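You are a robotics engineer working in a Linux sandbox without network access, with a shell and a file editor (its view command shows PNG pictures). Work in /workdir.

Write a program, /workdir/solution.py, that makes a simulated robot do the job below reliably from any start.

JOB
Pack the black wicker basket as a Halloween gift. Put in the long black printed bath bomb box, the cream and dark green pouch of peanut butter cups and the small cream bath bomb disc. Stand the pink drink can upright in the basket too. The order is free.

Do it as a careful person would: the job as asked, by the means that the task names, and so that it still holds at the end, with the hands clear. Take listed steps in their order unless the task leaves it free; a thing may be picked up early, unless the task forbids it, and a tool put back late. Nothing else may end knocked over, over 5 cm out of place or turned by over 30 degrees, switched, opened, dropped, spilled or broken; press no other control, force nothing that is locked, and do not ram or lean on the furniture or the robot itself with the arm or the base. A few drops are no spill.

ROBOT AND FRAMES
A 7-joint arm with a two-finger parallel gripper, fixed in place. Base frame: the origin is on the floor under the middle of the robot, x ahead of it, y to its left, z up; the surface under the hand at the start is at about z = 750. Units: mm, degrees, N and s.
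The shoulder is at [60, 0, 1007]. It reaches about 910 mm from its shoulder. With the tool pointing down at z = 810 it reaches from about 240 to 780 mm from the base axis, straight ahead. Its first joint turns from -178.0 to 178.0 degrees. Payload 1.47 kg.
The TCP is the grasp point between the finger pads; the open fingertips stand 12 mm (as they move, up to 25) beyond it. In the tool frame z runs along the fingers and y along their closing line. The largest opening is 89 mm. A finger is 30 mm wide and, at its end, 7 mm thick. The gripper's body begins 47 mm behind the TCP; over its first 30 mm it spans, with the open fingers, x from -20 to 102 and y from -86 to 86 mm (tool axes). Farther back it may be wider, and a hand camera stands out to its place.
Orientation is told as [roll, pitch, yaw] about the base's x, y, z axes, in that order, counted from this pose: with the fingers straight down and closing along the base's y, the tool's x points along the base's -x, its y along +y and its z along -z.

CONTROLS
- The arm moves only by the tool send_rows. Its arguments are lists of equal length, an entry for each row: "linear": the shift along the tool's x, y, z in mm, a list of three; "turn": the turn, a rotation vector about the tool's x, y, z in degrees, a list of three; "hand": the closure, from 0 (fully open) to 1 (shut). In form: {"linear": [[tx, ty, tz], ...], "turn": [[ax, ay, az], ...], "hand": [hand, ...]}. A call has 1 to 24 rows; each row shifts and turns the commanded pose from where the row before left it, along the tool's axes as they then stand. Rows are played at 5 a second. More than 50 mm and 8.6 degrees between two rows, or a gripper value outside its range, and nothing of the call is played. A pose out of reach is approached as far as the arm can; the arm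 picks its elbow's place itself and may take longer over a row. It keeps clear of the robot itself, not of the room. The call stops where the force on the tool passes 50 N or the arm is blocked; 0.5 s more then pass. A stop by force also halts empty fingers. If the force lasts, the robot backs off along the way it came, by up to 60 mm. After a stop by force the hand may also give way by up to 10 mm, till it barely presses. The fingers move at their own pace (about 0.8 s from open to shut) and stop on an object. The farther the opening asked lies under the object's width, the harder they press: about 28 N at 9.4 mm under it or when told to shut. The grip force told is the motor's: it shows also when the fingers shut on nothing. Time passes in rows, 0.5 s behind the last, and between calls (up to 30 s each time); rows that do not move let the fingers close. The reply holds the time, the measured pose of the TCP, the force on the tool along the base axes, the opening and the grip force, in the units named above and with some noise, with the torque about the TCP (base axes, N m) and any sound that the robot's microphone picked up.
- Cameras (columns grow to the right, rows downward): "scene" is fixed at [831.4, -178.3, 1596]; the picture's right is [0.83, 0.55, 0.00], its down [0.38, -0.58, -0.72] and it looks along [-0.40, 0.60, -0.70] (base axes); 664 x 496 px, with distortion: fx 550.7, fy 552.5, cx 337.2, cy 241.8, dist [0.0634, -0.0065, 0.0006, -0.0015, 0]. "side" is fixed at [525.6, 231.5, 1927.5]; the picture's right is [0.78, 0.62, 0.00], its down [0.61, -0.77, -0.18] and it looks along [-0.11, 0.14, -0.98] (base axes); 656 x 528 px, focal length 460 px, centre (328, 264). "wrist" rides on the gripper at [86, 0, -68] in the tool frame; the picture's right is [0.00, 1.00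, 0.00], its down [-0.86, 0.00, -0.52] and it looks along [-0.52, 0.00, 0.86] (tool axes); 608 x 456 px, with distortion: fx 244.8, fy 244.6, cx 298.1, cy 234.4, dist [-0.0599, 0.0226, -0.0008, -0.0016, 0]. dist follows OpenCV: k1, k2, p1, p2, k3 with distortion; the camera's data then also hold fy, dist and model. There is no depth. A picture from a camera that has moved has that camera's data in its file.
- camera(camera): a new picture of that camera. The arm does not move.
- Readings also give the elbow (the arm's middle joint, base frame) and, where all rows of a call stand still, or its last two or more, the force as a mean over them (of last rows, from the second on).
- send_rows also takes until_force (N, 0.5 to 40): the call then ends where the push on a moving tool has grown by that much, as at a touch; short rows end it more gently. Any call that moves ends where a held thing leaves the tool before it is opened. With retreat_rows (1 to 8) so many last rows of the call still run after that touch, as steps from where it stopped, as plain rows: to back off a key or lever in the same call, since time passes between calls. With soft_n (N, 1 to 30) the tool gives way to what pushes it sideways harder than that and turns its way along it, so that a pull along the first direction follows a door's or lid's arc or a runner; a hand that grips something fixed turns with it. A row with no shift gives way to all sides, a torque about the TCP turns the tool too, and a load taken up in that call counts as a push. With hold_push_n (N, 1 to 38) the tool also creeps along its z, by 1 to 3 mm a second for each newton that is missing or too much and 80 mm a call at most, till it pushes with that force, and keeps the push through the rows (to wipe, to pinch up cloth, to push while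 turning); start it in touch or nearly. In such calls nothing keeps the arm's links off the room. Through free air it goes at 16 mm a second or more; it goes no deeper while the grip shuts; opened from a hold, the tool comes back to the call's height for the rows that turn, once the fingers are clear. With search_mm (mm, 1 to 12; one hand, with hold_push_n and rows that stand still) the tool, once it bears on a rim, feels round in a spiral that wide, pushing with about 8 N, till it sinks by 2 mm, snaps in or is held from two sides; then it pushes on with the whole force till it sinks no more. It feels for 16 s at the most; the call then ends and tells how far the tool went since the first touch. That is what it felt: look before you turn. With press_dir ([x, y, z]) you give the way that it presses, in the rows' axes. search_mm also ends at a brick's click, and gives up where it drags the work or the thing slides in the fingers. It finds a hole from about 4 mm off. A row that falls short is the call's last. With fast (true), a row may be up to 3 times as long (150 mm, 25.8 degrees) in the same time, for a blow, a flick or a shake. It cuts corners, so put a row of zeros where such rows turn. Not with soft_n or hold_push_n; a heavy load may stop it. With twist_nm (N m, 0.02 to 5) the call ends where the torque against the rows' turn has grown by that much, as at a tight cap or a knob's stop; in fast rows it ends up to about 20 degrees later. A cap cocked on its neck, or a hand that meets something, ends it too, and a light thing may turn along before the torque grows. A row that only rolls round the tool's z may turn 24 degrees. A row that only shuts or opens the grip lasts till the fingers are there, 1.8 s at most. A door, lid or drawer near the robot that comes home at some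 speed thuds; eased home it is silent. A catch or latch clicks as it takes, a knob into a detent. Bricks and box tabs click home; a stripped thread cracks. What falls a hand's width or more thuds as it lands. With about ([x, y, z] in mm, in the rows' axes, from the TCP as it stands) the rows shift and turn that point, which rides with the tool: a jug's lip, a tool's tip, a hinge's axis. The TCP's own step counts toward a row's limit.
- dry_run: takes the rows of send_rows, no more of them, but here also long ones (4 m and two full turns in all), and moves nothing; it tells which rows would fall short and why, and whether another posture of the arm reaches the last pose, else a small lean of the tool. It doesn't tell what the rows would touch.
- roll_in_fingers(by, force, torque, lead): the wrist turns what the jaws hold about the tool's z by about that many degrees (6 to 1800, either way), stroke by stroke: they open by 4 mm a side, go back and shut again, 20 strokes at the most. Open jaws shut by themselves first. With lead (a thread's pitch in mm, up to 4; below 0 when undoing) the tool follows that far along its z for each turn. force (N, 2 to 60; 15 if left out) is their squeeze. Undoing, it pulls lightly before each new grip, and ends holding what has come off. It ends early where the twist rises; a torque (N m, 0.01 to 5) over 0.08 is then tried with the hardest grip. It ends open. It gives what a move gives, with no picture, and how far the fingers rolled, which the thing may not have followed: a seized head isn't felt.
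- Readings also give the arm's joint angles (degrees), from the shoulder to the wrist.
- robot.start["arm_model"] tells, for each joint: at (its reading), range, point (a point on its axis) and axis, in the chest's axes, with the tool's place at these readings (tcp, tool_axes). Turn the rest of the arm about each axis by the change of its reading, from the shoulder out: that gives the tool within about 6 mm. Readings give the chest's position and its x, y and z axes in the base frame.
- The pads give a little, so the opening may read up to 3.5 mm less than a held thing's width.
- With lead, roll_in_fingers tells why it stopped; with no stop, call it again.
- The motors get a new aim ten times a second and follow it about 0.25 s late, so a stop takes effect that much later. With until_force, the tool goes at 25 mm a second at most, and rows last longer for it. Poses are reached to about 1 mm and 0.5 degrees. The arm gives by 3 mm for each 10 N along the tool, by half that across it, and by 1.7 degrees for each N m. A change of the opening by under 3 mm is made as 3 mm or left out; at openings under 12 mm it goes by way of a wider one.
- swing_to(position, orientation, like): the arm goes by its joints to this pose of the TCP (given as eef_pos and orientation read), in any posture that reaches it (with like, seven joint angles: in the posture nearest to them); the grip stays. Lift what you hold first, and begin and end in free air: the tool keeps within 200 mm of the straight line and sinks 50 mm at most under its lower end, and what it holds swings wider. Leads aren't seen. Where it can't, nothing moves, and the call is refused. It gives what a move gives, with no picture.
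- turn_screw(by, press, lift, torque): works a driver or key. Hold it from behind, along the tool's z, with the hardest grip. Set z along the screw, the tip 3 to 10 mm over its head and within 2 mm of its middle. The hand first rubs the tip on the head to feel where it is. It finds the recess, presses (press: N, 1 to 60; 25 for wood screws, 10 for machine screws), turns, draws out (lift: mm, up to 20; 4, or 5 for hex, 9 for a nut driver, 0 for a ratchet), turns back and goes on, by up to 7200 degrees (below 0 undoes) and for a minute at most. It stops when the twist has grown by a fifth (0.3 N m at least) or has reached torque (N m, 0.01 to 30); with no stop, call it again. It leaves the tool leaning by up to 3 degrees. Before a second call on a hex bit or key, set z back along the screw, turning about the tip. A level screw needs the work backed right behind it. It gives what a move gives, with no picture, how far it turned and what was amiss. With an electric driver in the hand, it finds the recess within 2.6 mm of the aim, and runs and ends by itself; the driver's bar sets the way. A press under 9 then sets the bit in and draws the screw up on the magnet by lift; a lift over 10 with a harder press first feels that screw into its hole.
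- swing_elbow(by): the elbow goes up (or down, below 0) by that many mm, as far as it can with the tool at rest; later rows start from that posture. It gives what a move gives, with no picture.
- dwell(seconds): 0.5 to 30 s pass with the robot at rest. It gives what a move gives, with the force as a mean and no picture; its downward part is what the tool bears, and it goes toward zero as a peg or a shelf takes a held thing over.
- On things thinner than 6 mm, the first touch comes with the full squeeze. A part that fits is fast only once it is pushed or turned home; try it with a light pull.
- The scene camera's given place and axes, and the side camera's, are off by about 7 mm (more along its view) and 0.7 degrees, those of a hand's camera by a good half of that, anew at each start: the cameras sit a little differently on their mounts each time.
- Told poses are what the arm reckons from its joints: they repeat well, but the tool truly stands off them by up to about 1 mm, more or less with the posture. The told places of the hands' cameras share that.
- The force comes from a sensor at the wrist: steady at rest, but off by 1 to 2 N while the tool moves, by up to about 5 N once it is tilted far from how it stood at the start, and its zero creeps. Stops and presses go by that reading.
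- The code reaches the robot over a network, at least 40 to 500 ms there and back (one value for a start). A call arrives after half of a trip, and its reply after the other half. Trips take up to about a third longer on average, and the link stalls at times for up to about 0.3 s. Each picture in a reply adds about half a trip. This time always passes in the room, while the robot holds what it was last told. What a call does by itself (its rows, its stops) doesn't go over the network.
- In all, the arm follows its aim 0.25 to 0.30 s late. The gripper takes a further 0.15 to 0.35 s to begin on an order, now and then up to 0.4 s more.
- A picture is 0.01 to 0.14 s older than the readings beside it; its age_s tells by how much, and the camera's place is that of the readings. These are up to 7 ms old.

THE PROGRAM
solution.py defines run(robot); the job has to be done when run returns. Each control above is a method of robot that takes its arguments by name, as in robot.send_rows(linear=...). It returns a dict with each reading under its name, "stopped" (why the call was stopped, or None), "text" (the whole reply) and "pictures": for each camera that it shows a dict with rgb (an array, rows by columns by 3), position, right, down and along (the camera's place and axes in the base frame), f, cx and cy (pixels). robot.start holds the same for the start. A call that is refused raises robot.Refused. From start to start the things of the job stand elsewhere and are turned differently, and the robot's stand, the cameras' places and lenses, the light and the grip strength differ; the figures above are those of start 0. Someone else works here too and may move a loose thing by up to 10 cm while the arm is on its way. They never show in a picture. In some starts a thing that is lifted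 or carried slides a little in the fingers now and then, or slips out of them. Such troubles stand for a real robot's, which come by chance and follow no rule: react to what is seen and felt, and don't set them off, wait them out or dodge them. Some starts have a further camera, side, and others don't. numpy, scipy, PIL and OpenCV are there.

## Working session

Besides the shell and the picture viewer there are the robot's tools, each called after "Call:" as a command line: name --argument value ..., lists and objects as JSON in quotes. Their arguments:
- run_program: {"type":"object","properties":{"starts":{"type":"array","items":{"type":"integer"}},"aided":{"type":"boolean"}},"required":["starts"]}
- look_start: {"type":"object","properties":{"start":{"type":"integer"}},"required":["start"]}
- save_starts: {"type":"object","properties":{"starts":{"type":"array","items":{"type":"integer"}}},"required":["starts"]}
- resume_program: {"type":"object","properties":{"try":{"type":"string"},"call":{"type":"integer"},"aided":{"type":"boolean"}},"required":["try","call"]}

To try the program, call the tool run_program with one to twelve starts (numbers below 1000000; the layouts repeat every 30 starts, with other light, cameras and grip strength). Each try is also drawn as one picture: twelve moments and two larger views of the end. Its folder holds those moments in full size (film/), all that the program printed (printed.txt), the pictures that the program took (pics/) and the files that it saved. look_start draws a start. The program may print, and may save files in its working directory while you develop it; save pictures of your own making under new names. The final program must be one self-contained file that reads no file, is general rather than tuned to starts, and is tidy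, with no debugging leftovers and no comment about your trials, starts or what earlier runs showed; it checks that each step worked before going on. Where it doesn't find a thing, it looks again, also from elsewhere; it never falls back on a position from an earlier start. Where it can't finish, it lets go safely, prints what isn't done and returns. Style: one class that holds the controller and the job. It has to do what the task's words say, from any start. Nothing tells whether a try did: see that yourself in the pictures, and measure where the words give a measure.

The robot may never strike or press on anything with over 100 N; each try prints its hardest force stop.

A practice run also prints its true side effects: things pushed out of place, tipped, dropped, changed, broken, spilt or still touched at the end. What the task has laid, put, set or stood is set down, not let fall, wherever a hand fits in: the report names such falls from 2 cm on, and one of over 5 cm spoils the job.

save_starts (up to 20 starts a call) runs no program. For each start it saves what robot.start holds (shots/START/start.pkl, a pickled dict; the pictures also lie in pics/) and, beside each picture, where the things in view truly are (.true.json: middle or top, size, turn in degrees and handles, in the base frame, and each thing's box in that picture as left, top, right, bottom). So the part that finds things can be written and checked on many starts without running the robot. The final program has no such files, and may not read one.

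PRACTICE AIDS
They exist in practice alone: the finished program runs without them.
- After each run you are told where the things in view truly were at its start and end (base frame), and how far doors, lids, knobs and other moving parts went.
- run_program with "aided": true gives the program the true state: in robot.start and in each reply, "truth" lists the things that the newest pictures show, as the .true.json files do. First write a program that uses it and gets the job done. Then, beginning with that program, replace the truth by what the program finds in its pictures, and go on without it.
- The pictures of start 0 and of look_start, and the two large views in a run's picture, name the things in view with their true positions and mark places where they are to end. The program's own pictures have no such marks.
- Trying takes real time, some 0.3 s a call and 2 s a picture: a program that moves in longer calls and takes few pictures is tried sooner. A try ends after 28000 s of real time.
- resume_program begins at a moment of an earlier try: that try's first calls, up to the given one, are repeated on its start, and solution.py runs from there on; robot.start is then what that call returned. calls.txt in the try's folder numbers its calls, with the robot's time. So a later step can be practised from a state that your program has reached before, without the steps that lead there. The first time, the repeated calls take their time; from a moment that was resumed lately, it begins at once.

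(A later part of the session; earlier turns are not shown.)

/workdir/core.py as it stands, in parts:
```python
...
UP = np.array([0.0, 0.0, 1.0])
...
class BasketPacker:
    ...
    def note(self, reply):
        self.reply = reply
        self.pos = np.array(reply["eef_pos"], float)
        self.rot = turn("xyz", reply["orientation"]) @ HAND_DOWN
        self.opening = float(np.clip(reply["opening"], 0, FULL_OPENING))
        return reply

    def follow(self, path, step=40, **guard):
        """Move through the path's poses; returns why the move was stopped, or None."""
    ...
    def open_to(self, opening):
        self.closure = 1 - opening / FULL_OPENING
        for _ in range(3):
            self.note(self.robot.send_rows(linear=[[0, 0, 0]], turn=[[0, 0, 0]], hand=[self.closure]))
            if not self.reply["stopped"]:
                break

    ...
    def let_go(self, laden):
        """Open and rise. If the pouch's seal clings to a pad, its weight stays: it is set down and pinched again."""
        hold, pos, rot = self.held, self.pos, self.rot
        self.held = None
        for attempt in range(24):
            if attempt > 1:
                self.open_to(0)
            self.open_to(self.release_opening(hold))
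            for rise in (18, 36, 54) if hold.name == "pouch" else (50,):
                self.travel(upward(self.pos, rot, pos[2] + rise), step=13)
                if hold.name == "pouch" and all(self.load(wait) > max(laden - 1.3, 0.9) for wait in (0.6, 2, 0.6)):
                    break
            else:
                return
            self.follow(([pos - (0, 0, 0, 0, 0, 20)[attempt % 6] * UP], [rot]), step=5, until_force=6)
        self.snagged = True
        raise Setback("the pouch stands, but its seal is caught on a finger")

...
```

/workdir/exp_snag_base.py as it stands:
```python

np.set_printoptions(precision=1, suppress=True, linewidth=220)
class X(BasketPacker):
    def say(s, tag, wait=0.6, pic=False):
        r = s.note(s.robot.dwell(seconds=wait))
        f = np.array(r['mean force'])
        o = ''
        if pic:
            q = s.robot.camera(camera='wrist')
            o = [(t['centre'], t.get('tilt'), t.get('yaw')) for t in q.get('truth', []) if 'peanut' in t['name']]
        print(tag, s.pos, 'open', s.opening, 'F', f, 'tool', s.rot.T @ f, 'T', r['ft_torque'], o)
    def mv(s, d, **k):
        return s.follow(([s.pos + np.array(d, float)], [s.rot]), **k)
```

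```bash
cd /workdir && cat > e_s5.py <<'E'
def run(robot):
    x = X(robot); x.closure = 0.0
    p, R = x.pos, x.rot
    out = []
    def test(tag):
        x.follow(([p + 36 * UP], [R]), step=13)
        r = x.note(robot.dwell(seconds=0.6)); f = -r['mean force'][2]
        out.append('%s:%.1f' % (tag, f)); return f < 1
    x.say('start', pic=True)
    for k in range(6):
        x.follow(([p], [R]), step=13, until_force=6)
        x.open_to(0); r = x.note(robot.roll_in_fingers(by=6 if k % 2 else -6, force=60)); o = x.opening; x.open_to(89)
        if test('roll %.1f' % o): break
    else:
        print(r['text'][-300:])
    print(*out)
E
cat core.py exp_snag_base.py e_s5.py > solution.py
```

```text
(no output)
```

Call:
resume_program --try "033_start6" --call 113

```text
start 6: the program ran to its end; ended at 326 s after 38 calls; force stops 0; side effects: peanut pouch is still touched; picture: runs/071_start6/film.png
truly, at the start (base frame, mm): black bath bomb box middle [617.0, 472.0, 804.0], turned -102.0 degrees; boo basket middle [414.0, 244.0, 846.0], turned 135.0 degrees; pouch of peanut butter cups middle [838.0, 41.0, 847.0], turned -78.0 degrees; drink can middle [395.0, 635.0, 807.0], turned -143.0 degrees; basket top [414.0, 244.0, 756.0], turned 135.0 degrees; bath bomb disc middle [146.0, 426.0, 773.0], turned -178.0 degrees
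truly, at the end (base frame, mm): black bath bomb box middle [399.0, 236.0, 810.0], turned -54.0 degrees; boo basket middle [414.0, 244.0, 846.0], turned 135.0 degrees; pouch of peanut butter cups middle [517.0, 262.0, 908.0]; drink can middle [401.0, 337.0, 813.0], turned -158.0 degrees; basket top [414.0, 244.0, 756.0], turned 135.0 degrees; bath bomb disc middle [324.0, 258.0, 779.0], turned 137.0 degrees; bath bomb box flap middle [474.0, 134.0, 809.0], turned to 0.0 degrees (shut 0.0, open 150.0); wooden gift tag middle [764.0, 269.0, 752.0], turned 85.0 degrees; wooden gift tag middle [803.0, 343.0, 752.0], turned 143.0 degrees; ink pad middle [703.0, -89.0, 757.0], turned 135.0 degrees
truly, parts that move: bath bomb box flap turns from 0 (shut) to 150 (open) degrees: 0 at the start, 0 to 0 on the way, 0 at the end; ink pad lid turns from 0 (shut) to 180 (open) degrees: 180 at the start, 180 to 180 on the way, 180 at the end
start [491.7 240.4 922.1] open 87.9 F [ 0.3  0.1 -2.2] tool [-0.3 -0.3  2.2] T [0.0, -0.02, 0.0] []
0.21, 0.38, -2.16]
ft_torque: [-0.03, -0.03, -0.02]
opening: 12.8
grasp_force: 0.1
joint angles: [23.2, 5.9, 9.9, 118.6, -13.3, 54.1, 91.4]
elbow: [131.0, 40.0, 1293.0]
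chest position: [-0.1, -0.1, 1007.0]
chest axes: [[1.0, 0.0, 0.0], [0.0, 1.0, 0.0], [0.0, 0.0, 1.0]]
fingers rolled: 6.0
strokes: 1
roll 13.6:1.8 roll 12.5:2.3 roll 13.3:2.2 roll 13.3:1.9 roll 11.3:2.0 roll 12.8:2.1
```

```bash
cd /workdir && python - <<'E'
from PIL import Image
import glob
f=sorted(glob.glob('runs/071_start6/pics/*wrist.png'))[-1]
Image.open(f).convert('RGB').crop((250,130,608,456)).resize((1074,978),Image.LANCZOS).point(lambda v:255*(v/255)**0.5).save('/tmp/s.png')
E
```

```text
(no output)
```

View /tmp/s.png

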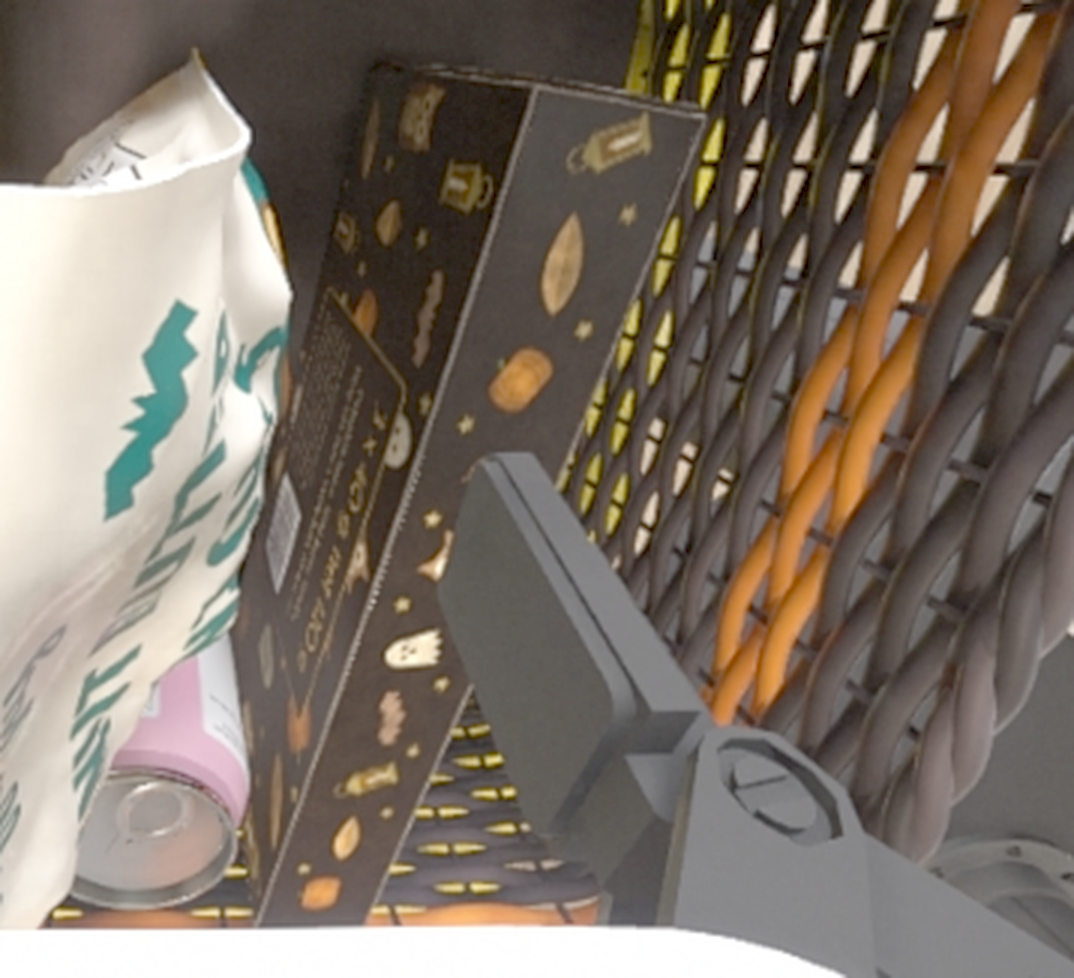

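```bash
cd /workdir && python - <<'E'
s=open('core.py').read()
def rep(a,b):
    global s
    assert s.count(a)==1,(s.count(a),a)
    s=s.replace(a,b)
rep('''            self.follow(([pos - (0, 0, 0, 0, 0, 20)[attempt % 6] * UP], [rot]), step=5, until_force=6)
''','''            dip = 20 if attempt % 6 == 5 else 0
            self.follow(([pos - dip * UP], [rot]), step=5, until_force=6)
''')
open('core.py','w').write(s)
E
awk 'length>120' core.py; diff core_v8.py core.py | grep '^>' | cut -c1-125; cp core.py core_v10.py; cp core.py solution.py; python -c "import solution"; python -m pyflakes solution.py 2>&1 | head
```

```text
> UNDER_RIM = dict(tilts=range(-35, -14, 5), along=(0, -9), extra=70)    # slanting in under the basket's rim
>                            grip_kind(16, 64, 33, 47, skews=(-30, -15, 15, 30)),
>                            grip_kind(16, 56, 33, 0, skews=range(-45, 46, 15), **UNDER_RIM),
>                            grip_kind(50, 70, 31, 0, yaws=(90, 270), **UNDER_RIM)],
>     ("disc", "lying"): [grip_kind(50, 76, 26, 16, yaws=ANY_YAW, ends="lying"),
>                         grip_kind(50, 70, 26, 0, yaws=ANY_YAW, ends="lying", **UNDER_RIM)],
>     ("can", "standing"): [grip_kind(66, 89, 85, 115, yaws=ANY_YAW),
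>                           grip_kind(66, 89, 85, 0, yaws=ANY_YAW, **UNDER_RIM)],
> CARRY_GAPS = {"disc": 22, "can": 35, "box": 47, "pouch": 47}    # room under a carried thing, which may slide down
>         """For each layer, how far each cell is from whatever reaches into that layer."""
>         under_rim = (u < 187) & (v < 137)
>         wall_heights = (under_rim & (wall > -2)) * (TABLE_Z + RIM_HEIGHT * ramp(wall, -4, 11))
>         wall_heights[(abs(u - 180) < 11) & (v < 62)] = TABLE_Z + HANDLE_HEIGHT
>         overhang = TABLE_Z + (np.maximum(u - 168, v - 118) * 6.5)    # the walls flare, which leaves room under them
>         heights = self.clutter * ~under_rim
>         layers = [cv2.distanceTransform(np.uint8((heights < z) & ((wall_heights < z) | (overhang > z + 2 * LEVEL))),
>                                         cv2.DIST_L2, 5) for z in TABLE_Z + LEVEL * np.arange(-1, LEVELS - 1)]
>             frames = thing.frame @ turn("z", yaw[:, None])
>                 square = frames @ tilted
>                 offset = along[:, None] * frames[..., 0] + np.outer(thing.ground + height - thing.pos[2], UP)
>     def way_out(self, pos, rot, hold):
>         """Where the gripped thing begins to rise: just off the ground, and drawn out from under the basket's rim."""
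>         load = self.skins[hold.name] @ hold.rot.T + hold.pos
>         offset = ((pos + rot @ hold.pos - self.basket.pos) @ self.basket.frame)[:2]
>         outward = self.basket.frame[:, :2] @ unit(offset - offset.clip([-160, -110], [160, 110]))
> 
>         def cost(start):
>             room = self.room(swept(load, upward(start, rot, start[2] + HANDLE_HEIGHT)))
>             return np.linalg.norm(start - pos) + squeeze(room + 2, 16) if reachable(start, rot) else np.inf
> 
>         return min((pos + 6 * UP + length * outward for length in range(0, 61, 15)), key=cost)
> 
>         gap = CARRY_GAPS[hold.name]
>                     best = Record(cost=cost, up=up, over=over, down=down, place=place)
>         (up, _), (over, rots), gap = carry.up, carry.over, CARRY_GAPS[hold.name] - LEVEL
>             for drop in np.arange(10, (drops[k - 1] if k else over[0, 2] - up[0, 2] - 30) + 1, 10):
>                 points = swept(load, step)
>                 if (points[..., 2].min() < TABLE_Z + 29 or self.room(points - gap * UP) < 30
>         best, start = None, self.way_out(pos, rot, hold)
>             carry = self.carry(start, rot, hold, place)
>         self.travel(part_of(path, 0, 2), step=13)
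>         """Open and rise. If the pouch's seal clings to a pad, its weight stays: it is set down and pinched again."""
>         for attempt in range(24):
>             if attempt > 1:
>                 self.open_to(0)
>             self.open_to(self.release_opening(hold))
>                 if hold.name == "pouch" and all(self.load(wait) > max(laden - 1.3, 0.9) for wait in (0.6, 2, 0.6)):
>             dip = 20 if attempt % 6 == 5 else 0
>         high = carry.down[0][:, 2] > place.pos[2] + 50
>         if self.pos[2] > place.pos[2] + 52 or not self.holding():
python3.13: No module named pyflakes
```

Call:
run_program --starts '[424,425,426,427,428,429,430,431,432,433,434,435]'

```text
start 424: the program ran to its end; ended at 262 s after 127 calls; force stops 0; side effects: none; picture: runs/072_start424/film.png
truly, at the start (base frame, mm): black bath bomb box middle [678.0, 507.0, 804.0], turned 47.0 degrees; boo basket middle [414.0, 244.0, 846.0], turned 135.0 degrees; pouch of peanut butter cups middle [818.0, 149.0, 847.0], turned 75.0 degrees; drink can middle [349.0, 580.0, 807.0], turned -73.0 degrees; basket top [414.0, 244.0, 756.0], turned 135.0 degrees; bath bomb disc middle [174.0, 468.0, 773.0], turned -77.0 degrees
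truly, at the end (base frame, mm): black bath bomb box middle [395.0, 236.0, 810.0], turned -54.0 degrees; boo basket middle [414.0, 244.0, 846.0], turned 135.0 degrees; pouch of peanut butter cups middle [487.0, 235.0, 847.0]; drink can middle [406.0, 327.0, 813.0], turned -88.0 degrees; basket top [414.0, 244.0, 756.0], turned 135.0 degrees; bath bomb disc middle [302.0, 264.0, 779.0], turned -135.0 degrees
truly, parts that move: ink pad lid turns from 0 (shut) to 180 (open) degrees: 180 at the start, 180 to 180 on the way, 180 at the end; bath bomb box flap turns from 0 (shut) to 150 (open) degrees: 0 at the start, 0 to 0 on the way, 0 at the end
The basket is packed.

start 425: the program ran to its end; ended at 302 s after 127 calls; force stops 0; side effects: none; picture: runs/072_start425/film.png
truly, at the start (base frame, mm): black bath bomb box middle [434.0, 668.0, 804.0], turned -83.0 degrees; boo basket middle [414.0, 315.0, 846.0], turned 135.0 degrees; pouch of peanut butter cups middle [797.0, 160.0, 847.0], turned 131.0 degrees; drink can middle [91.0, 470.0, 807.0], turned 123.0 degrees; basket top [414.0, 315.0, 756.0], turned 135.0 degrees; bath bomb disc middle [127.0, 608.0, 773.0], turned 163.0 degrees
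truly, at the end (base frame, mm): black bath bomb box middle [400.0, 299.0, 810.0], turned -54.0 degrees; boo basket middle [414.0, 315.0, 846.0], turned 135.0 degrees; pouch of peanut butter cups middle [501.0, 280.0, 850.0]; drink can middle [408.0, 405.0, 813.0], turned 61.0 degrees; basket top [414.0, 315.0, 756.0], turned 135.0 degrees; bath bomb disc middle [306.0, 326.0, 779.0], turned 45.0 degrees; bath bomb box flap middle [474.0, 196.0, 809.0], turned to 0.0 degrees (shut 0.0, open 150.0)
truly, parts that move: bath bomb box flap turns from 0 (shut) to 150 (open) degrees: 0 at the start, 0 to 0 on the way, 0 at the end; ink pad lid turns from 0 (shut) to 180 (open) degrees: 180 at the start, 180 to 180 on the way, 180 at the end; pumpkin lamp button slides from 0 (shut) to 2 (open) mm: -0 at the start, -0 to -0 on the way, -0 at the end
The basket is packed.

start 426: the program ran to its end; ended at 473 s after 219 calls; force stops 0; side effects: none; picture: runs/072_start426/film.png
truly, at the start (base frame, mm): black bath bomb box middle [617.0, 472.0, 804.0], turned -102.0 degrees; boo basket middle [414.0, 244.0, 846.0], turned 135.0 degrees; pouch of peanut butter cups middle [838.0, 41.0, 847.0], turned -78.0 degrees; drink can middle [395.0, 635.0, 807.0], turned -143.0 degrees; basket top [414.0, 244.0, 756.0], turned 135.0 degrees; bath bomb disc middle [146.0, 426.0, 773.0], turned -178.0 degrees
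truly, at the end (base frame, mm): black bath bomb box middle [401.0, 231.0, 810.0], turned 126.0 degrees; boo basket middle [414.0, 244.0, 846.0], turned 135.0 degrees; pouch of peanut butter cups middle [642.0, -4.0, 775.0]; drink can middle [406.0, 332.0, 813.0], turned -162.0 degrees; basket top [414.0, 244.0, 756.0], turned 135.0 degrees; bath bomb disc middle [322.0, 258.0, 779.0], turned 134.0 degrees; bath bomb box flap middle [326.0, 333.0, 809.0], turned to 0.0 degrees (shut 0.0, open 150.0)
truly, parts that move: bath bomb box flap turns from 0 (shut) to 150 (open) degrees: 0 at the start, 0 to 0 on the way, 0 at the end; ink pad lid turns from 0 (shut) to 180 (open) degrees: 180 at the start, 180 to 180 on the way, 180 at the end; pumpkin lamp button slides from 0 (shut) to 2 (open) mm: -0 at the start, -0 to -0 on the way, -0 at the end
Setback: stopped in row 20: the held thing left the tool; the commanded pose is now the measured one.
Setback: there is no way to grip and carry the pouch of peanut butter cups.
Setback: there is no way to grip and carry the pouch of peanut butter cups.
Setback: there is no way to grip and carry the pouch of peanut butter cups.
Setback: there is no way to grip and carry the pouch of peanut butter cups.
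Not done: the pouch of peanut butter cups is not packed.

start 427: the program ran to its end; ended at 381 s after 181 calls; force stops 0; side effects: none; picture: runs/072_start427/film.png
truly, at the start (base frame, mm): black bath bomb box middle [691.0, 482.0, 804.0], turned 91.0 degrees; boo basket middle [414.0, 244.0, 846.0], turned 135.0 degrees; pouch of peanut butter cups middle [772.0, 64.0, 847.0], turned -172.0 degrees; drink can middle [83.0, 416.0, 807.0], turned 108.0 degrees; basket top [414.0, 244.0, 756.0], turned 135.0 degrees; bath bomb disc middle [105.0, 546.0, 773.0], turned -100.0 degrees
truly, at the end (base frame, mm): black bath bomb box middle [385.0, 222.0, 810.0], turned 119.0 degrees; boo basket middle [414.0, 244.0, 846.0], turned 135.0 degrees; pouch of peanut butter cups middle [469.0, 195.0, 851.0]; drink can middle [406.0, 333.0, 813.0], turned 56.0 degrees; basket top [414.0, 244.0, 756.0], turned 135.0 degrees; bath bomb disc middle [319.0, 246.0, 764.0], turned -136.0 degrees; bath bomb box flap middle [324.0, 333.0, 809.0], turned to 0.0 degrees (shut 0.0, open 150.0)
truly, parts that move: ink pad lid turns from 0 (shut) to 180 (open) degrees: 180 at the start, 180 to 180 on the way, 180 at the end; bath bomb box flap turns from 0 (shut) to 150 (open) degrees: 0 at the start, 0 to 0 on the way, 0 at the end; pumpkin lamp button slides from 0 (shut) to 2 (open) mm: -0 at the start, -0 to -0 on the way, -0 at the end
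Setback: stopped in row 24: the held thing left the tool; the commanded pose is now the measured one.
The basket is packed.

start 428: the program ran to its end; ended at 259 s after 150 calls; force stops 0; side effects: none; picture: runs/072_start428/film.png
truly, at the start (base frame, mm): black bath bomb box middle [790.0, -140.0, 804.0], turned 37.0 degrees; boo basket middle [415.0, -120.0, 846.0], turned 90.0 degrees; pouch of peanut butter cups middle [384.0, -402.0, 847.0], turned 171.0 degrees; drink can middle [394.0, 344.0, 807.0], turned -123.0 degrees; basket top [415.0, -120.0, 756.0], turned 90.0 degrees; bath bomb disc middle [337.0, 226.0, 773.0], turned 41.0 degrees
truly, at the end (base frame, mm): black bath bomb box middle [790.0, -140.0, 804.0], turned 37.0 degrees; boo basket middle [415.0, -122.0, 846.0], turned 90.0 degrees; pouch of peanut butter cups middle [384.0, -402.0, 847.0], turned 171.0 degrees; drink can middle [394.0, 344.0, 807.0], turned -123.0 degrees; basket top [415.0, -122.0, 756.0], turned 90.0 degrees; bath bomb disc middle [277.0, 114.0, 758.0], turned 86.0 degrees
truly, parts that move: bath bomb box flap turns from 0 (shut) to 150 (open) degrees: 0 at the start, 0 to 0 on the way, 0 at the end; ink pad lid turns from 0 (shut) to 180 (open) degrees: 180 at the start, 180 to 180 on the way, 180 at the end
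Setback: stopped in row 10: the held thing left the tool; the commanded pose is now the measured one.
Setback: the bath bomb disc was not found.
Setback: the bath bomb disc is not where it was.
Setback: the bath bomb disc was not found.
Setback: the bath bomb disc was not found.
Not done: the bath bomb disc is not packed; the bath bomb box is not packed; the drink can is not packed; the pouch of peanut butter cups is not packed.

start 429: the program ran to its end; ended at 345 s after 146 calls; force stops 0; side effects: none; picture: runs/072_start429/film.png
truly, at the start (base frame, mm): black bath bomb box middle [657.0, -483.0, 804.0], turned 49.0 degrees; boo basket middle [350.0, -237.0, 846.0], turned 45.0 degrees; pouch of peanut butter cups middle [184.0, -627.0, 847.0], turned 175.0 degrees; drink can middle [711.0, -135.0, 807.0], turned 10.0 degrees; basket top [350.0, -237.0, 756.0], turned 45.0 degrees; bath bomb disc middle [466.0, 22.0, 773.0], turned 152.0 degrees
truly, at the end (base frame, mm): black bath bomb box middle [338.0, -223.0, 810.0], turned 36.0 degrees; boo basket middle [350.0, -237.0, 846.0], turned 45.0 degrees; pouch of peanut butter cups middle [338.0, -328.0, 850.0]; drink can middle [439.0, -230.0, 813.0], turned -49.0 degrees; basket top [350.0, -237.0, 756.0], turned 45.0 degrees; bath bomb disc middle [361.0, -144.0, 779.0], turned 42.0 degrees; bath bomb box flap middle [440.0, -148.0, 809.0], turned to 0.0 degrees (shut 0.0, open 150.0)
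truly, parts that move: bath bomb box flap turns from 0 (shut) to 150 (open) degrees: 0 at the start, 0 to 0 on the way, 0 at the end; pumpkin lamp button slides from 0 (shut) to 2 (open) mm: -0 at the start, -0 to -0 on the way, -0 at the end; ink pad lid turns from 0 (shut) to 180 (open) degrees: 180 at the start, 180 to 180 on the way, 180 at the end
Setback: the pouch of peanut butter cups did not come to rest where it should.
The basket is packed.

start 430: the program ran to its end; ended at 288 s after 130 calls; force stops 0; side effects: none; picture: runs/072_start430/film.png
truly, at the start (base frame, mm): black bath bomb box middle [648.0, 70.0, 804.0], turned -114.0 degrees; boo basket middle [415.0, -120.0, 846.0], turned 90.0 degrees; pouch of peanut butter cups middle [620.0, -568.0, 847.0], turned 77.0 degrees; drink can middle [679.0, 326.0, 807.0], turned 122.0 degrees; basket top [415.0, -120.0, 756.0], turned 90.0 degrees; bath bomb disc middle [340.0, 401.0, 773.0], turned -111.0 degrees
truly, at the end (base frame, mm): black bath bomb box middle [400.0, -128.0, 810.0], turned -99.0 degrees; boo basket middle [415.0, -120.0, 846.0], turned 90.0 degrees; pouch of peanut butter cups middle [452.0, -207.0, 851.0]; drink can middle [475.0, -47.0, 813.0], turned 96.0 degrees; basket top [415.0, -120.0, 756.0], turned 90.0 degrees; bath bomb disc middle [352.0, -36.0, 779.0], turned 0.0 degrees; bath bomb box flap middle [380.0, -254.0, 809.0], turned to 0.0 degrees (shut 0.0, open 150.0)
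truly, parts that move: bath bomb box flap turns from 0 (shut) to 150 (open) degrees: 0 at the start, 0 to 0 on the way, 0 at the end; kitchen scale tare button slides from 0 (shut) to 2 (open) mm: -0 at the start, -0 to -0 on the way, -0 at the end; ink pad lid turns from 0 (shut) to 180 (open) degrees: 180 at the start, 180 to 180 on the way, 180 at the end; pumpkin lamp button slides from 0 (shut) to 2 (open) mm: -0 at the start, -0 to -0 on the way, -0 at the end
The basket is packed.

start 431: the program ran to its end; ended at 370 s after 162 calls; force stops 0; side effects: none; picture: runs/072_start431/film.png
truly, at the start (base frame, mm): black bath bomb box middle [637.0, -456.0, 804.0], turned 132.0 degrees; boo basket middle [279.0, -308.0, 846.0], turned 45.0 degrees; pouch of peanut butter cups middle [99.0, -744.0, 847.0], turned 135.0 degrees; drink can middle [551.0, -214.0, 807.0], turned -14.0 degrees; basket top [279.0, -308.0, 756.0], turned 45.0 degrees; bath bomb disc middle [523.0, 51.0, 773.0], turned 76.0 degrees; bath bomb box flap middle [552.0, -362.0, 803.0], turned to 0.0 degrees (shut 0.0, open 150.0)
truly, at the end (base frame, mm): black bath bomb box middle [277.0, -285.0, 810.0], turned 36.0 degrees; boo basket middle [279.0, -308.0, 846.0], turned 45.0 degrees; pouch of peanut butter cups middle [270.0, -391.0, 851.0]; drink can middle [365.0, -297.0, 813.0], turned 121.0 degrees; basket top [279.0, -308.0, 756.0], turned 45.0 degrees; bath bomb disc middle [293.0, -217.0, 779.0], turned 46.0 degrees; bath bomb box flap middle [379.0, -210.0, 809.0], turned to 0.0 degrees (shut 0.0, open 150.0)
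truly, parts that move: bath bomb box flap turns from 0 (shut) to 150 (open) degrees: 0 at the start, 0 to 0 on the way, 0 at the end; ink pad lid turns from 0 (shut) to 180 (open) degrees: 180 at the start, 180 to 180 on the way, 180 at the end
Setback: the drink can is not where it was.
The basket is packed.

start 432: the program ran to its end; ended at 309 s after 128 calls; force stops 0; side effects: none; picture: runs/072_start432/film.png
truly, at the start (base frame, mm): black bath bomb box middle [547.0, 596.0, 804.0], turned -164.0 degrees; boo basket middle [484.0, 244.0, 846.0], turned 135.0 degrees; pouch of peanut butter cups middle [793.0, 127.0, 847.0], turned 171.0 degrees; drink can middle [300.0, 505.0, 807.0], turned 69.0 degrees; basket top [484.0, 244.0, 756.0], turned 135.0 degrees; bath bomb disc middle [269.0, 378.0, 773.0], turned 136.0 degrees
truly, at the end (base frame, mm): black bath bomb box middle [470.0, 235.0, 810.0], turned -54.0 degrees; boo basket middle [484.0, 244.0, 846.0], turned 135.0 degrees; pouch of peanut butter cups middle [555.0, 232.0, 844.0]; drink can middle [479.0, 335.0, 813.0], turned 39.0 degrees; basket top [484.0, 244.0, 756.0], turned 135.0 degrees; bath bomb disc middle [373.0, 265.0, 779.0], turned 15.0 degrees
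truly, parts that move: bath bomb box flap turns from 0 (shut) to 150 (open) degrees: 0 at the start, 0 to 0 on the way, 0 at the end; ink pad lid turns from 0 (shut) to 180 (open) degrees: 180 at the start, 180 to 180 on the way, 180 at the end; pumpkin lamp button slides from 0 (shut) to 2 (open) mm: -0 at the start, -0 to -0 on the way, -0 at the end
The basket is packed.

start 433: the program ran to its end; ended at 290 s after 127 calls; force stops 0; side effects: none; picture: runs/072_start433/film.png
truly, at the start (base frame, mm): black bath bomb box middle [843.0, -163.0, 804.0], turned -14.0 degrees; boo basket middle [515.0, -70.0, 846.0], turned 90.0 degrees; pouch of peanut butter cups middle [576.0, -316.0, 847.0], turned 174.0 degrees; drink can middle [762.0, 232.0, 807.0], turned 173.0 degrees; basket top [515.0, -70.0, 756.0], turned 90.0 degrees; bath bomb disc middle [438.0, 402.0, 773.0], turned 180.0 degrees
truly, at the end (base frame, mm): black bath bomb box middle [494.0, -60.0, 810.0], turned -101.0 degrees; boo basket middle [515.0, -70.0, 846.0], turned 90.0 degrees; pouch of peanut butter cups middle [537.0, -137.0, 851.0]; drink can middle [575.0, -6.0, 813.0], turned 144.0 degrees; basket top [515.0, -70.0, 756.0], turned 90.0 degrees; bath bomb disc middle [453.0, 25.0, 779.0], turned 165.0 degrees
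truly, parts that move: ink pad lid turns from 0 (shut) to 180 (open) degrees: 180 at the start, 180 to 180 on the way, 180 at the end; bath bomb box flap turns from 0 (shut) to 150 (open) degrees: 0 at the start, 0 to 0 on the way, 0 at the end
The basket is packed.

start 434: the program ran to its end; ended at 369 s after 174 calls; force stops 0; side effects: none; picture: runs/072_start434/film.png
truly, at the start (base frame, mm): black bath bomb box middle [566.0, 593.0, 804.0], turned -43.0 degrees; boo basket middle [414.0, 244.0, 846.0], turned 135.0 degrees; pouch of peanut butter cups middle [786.0, 84.0, 847.0], turned -139.0 degrees; drink can middle [322.0, 602.0, 807.0], turned 68.0 degrees; basket top [414.0, 244.0, 756.0], turned 135.0 degrees; bath bomb disc middle [139.0, 397.0, 773.0], turned -144.0 degrees
truly, at the end (base frame, mm): black bath bomb box middle [387.0, 216.0, 810.0], turned -62.0 degrees; boo basket middle [414.0, 244.0, 846.0], turned 135.0 degrees; pouch of peanut butter cups middle [475.0, 192.0, 850.0]; drink can middle [400.0, 337.0, 813.0], turned 50.0 degrees; basket top [414.0, 244.0, 756.0], turned 135.0 degrees; bath bomb disc middle [322.0, 256.0, 779.0], turned 135.0 degrees
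truly, parts that move: bath bomb box flap turns from 0 (shut) to 150 (open) degrees: 0 at the start, 0 to 0 on the way, 0 at the end; ink pad lid turns from 0 (shut) to 180 (open) degrees: 180 at the start, 180 to 180 on the way, 180 at the end; pumpkin lamp button slides from 0 (shut) to 2 (open) mm: -0 at the start, -0 to -0 on the way, -0 at the end
Setback: the drink can is not where it was.
The basket is packed.

start 435: the program ran to its end; ended at 295 s after 130 calls; force stops 0; side effects: none; picture: runs/072_start435/film.png
truly, at the start (base frame, mm): black bath bomb box middle [576.0, -562.0, 804.0], turned -114.0 degrees; boo basket middle [279.0, -308.0, 846.0], turned 45.0 degrees; pouch of peanut butter cups middle [128.0, -750.0, 847.0], turned 95.0 degrees; drink can middle [467.0, 6.0, 807.0], turned 123.0 degrees; basket top [279.0, -308.0, 756.0], turned 45.0 degrees; bath bomb disc middle [414.0, -62.0, 773.0], turned -154.0 degrees
truly, at the end (base frame, mm): black bath bomb box middle [265.0, -294.0, 810.0], turned 36.0 degrees; boo basket middle [279.0, -308.0, 846.0], turned 45.0 degrees; pouch of peanut butter cups middle [280.0, -393.0, 851.0]; drink can middle [362.0, -298.0, 813.0], turned 78.0 degrees; basket top [279.0, -308.0, 756.0], turned 45.0 degrees; bath bomb disc middle [317.0, -204.0, 779.0], turned 45.0 degrees; bath bomb box flap middle [366.0, -219.0, 809.0], turned to 0.0 degrees (shut 0.0, open 150.0)
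truly, parts that move: bath bomb box flap turns from 0 (shut) to 150 (open) degrees: 0 at the start, 0 to 0 on the way, 0 at the end; ink pad lid turns from 0 (shut) to 180 (open) degrees: 180 at the start, 180 to 180 on the way, 180 at the end; pumpkin lamp button slides from 0 (shut) to 2 (open) mm: -0 at the start, -0 to -0 on the way, -0 at the end
The basket is packed.
```

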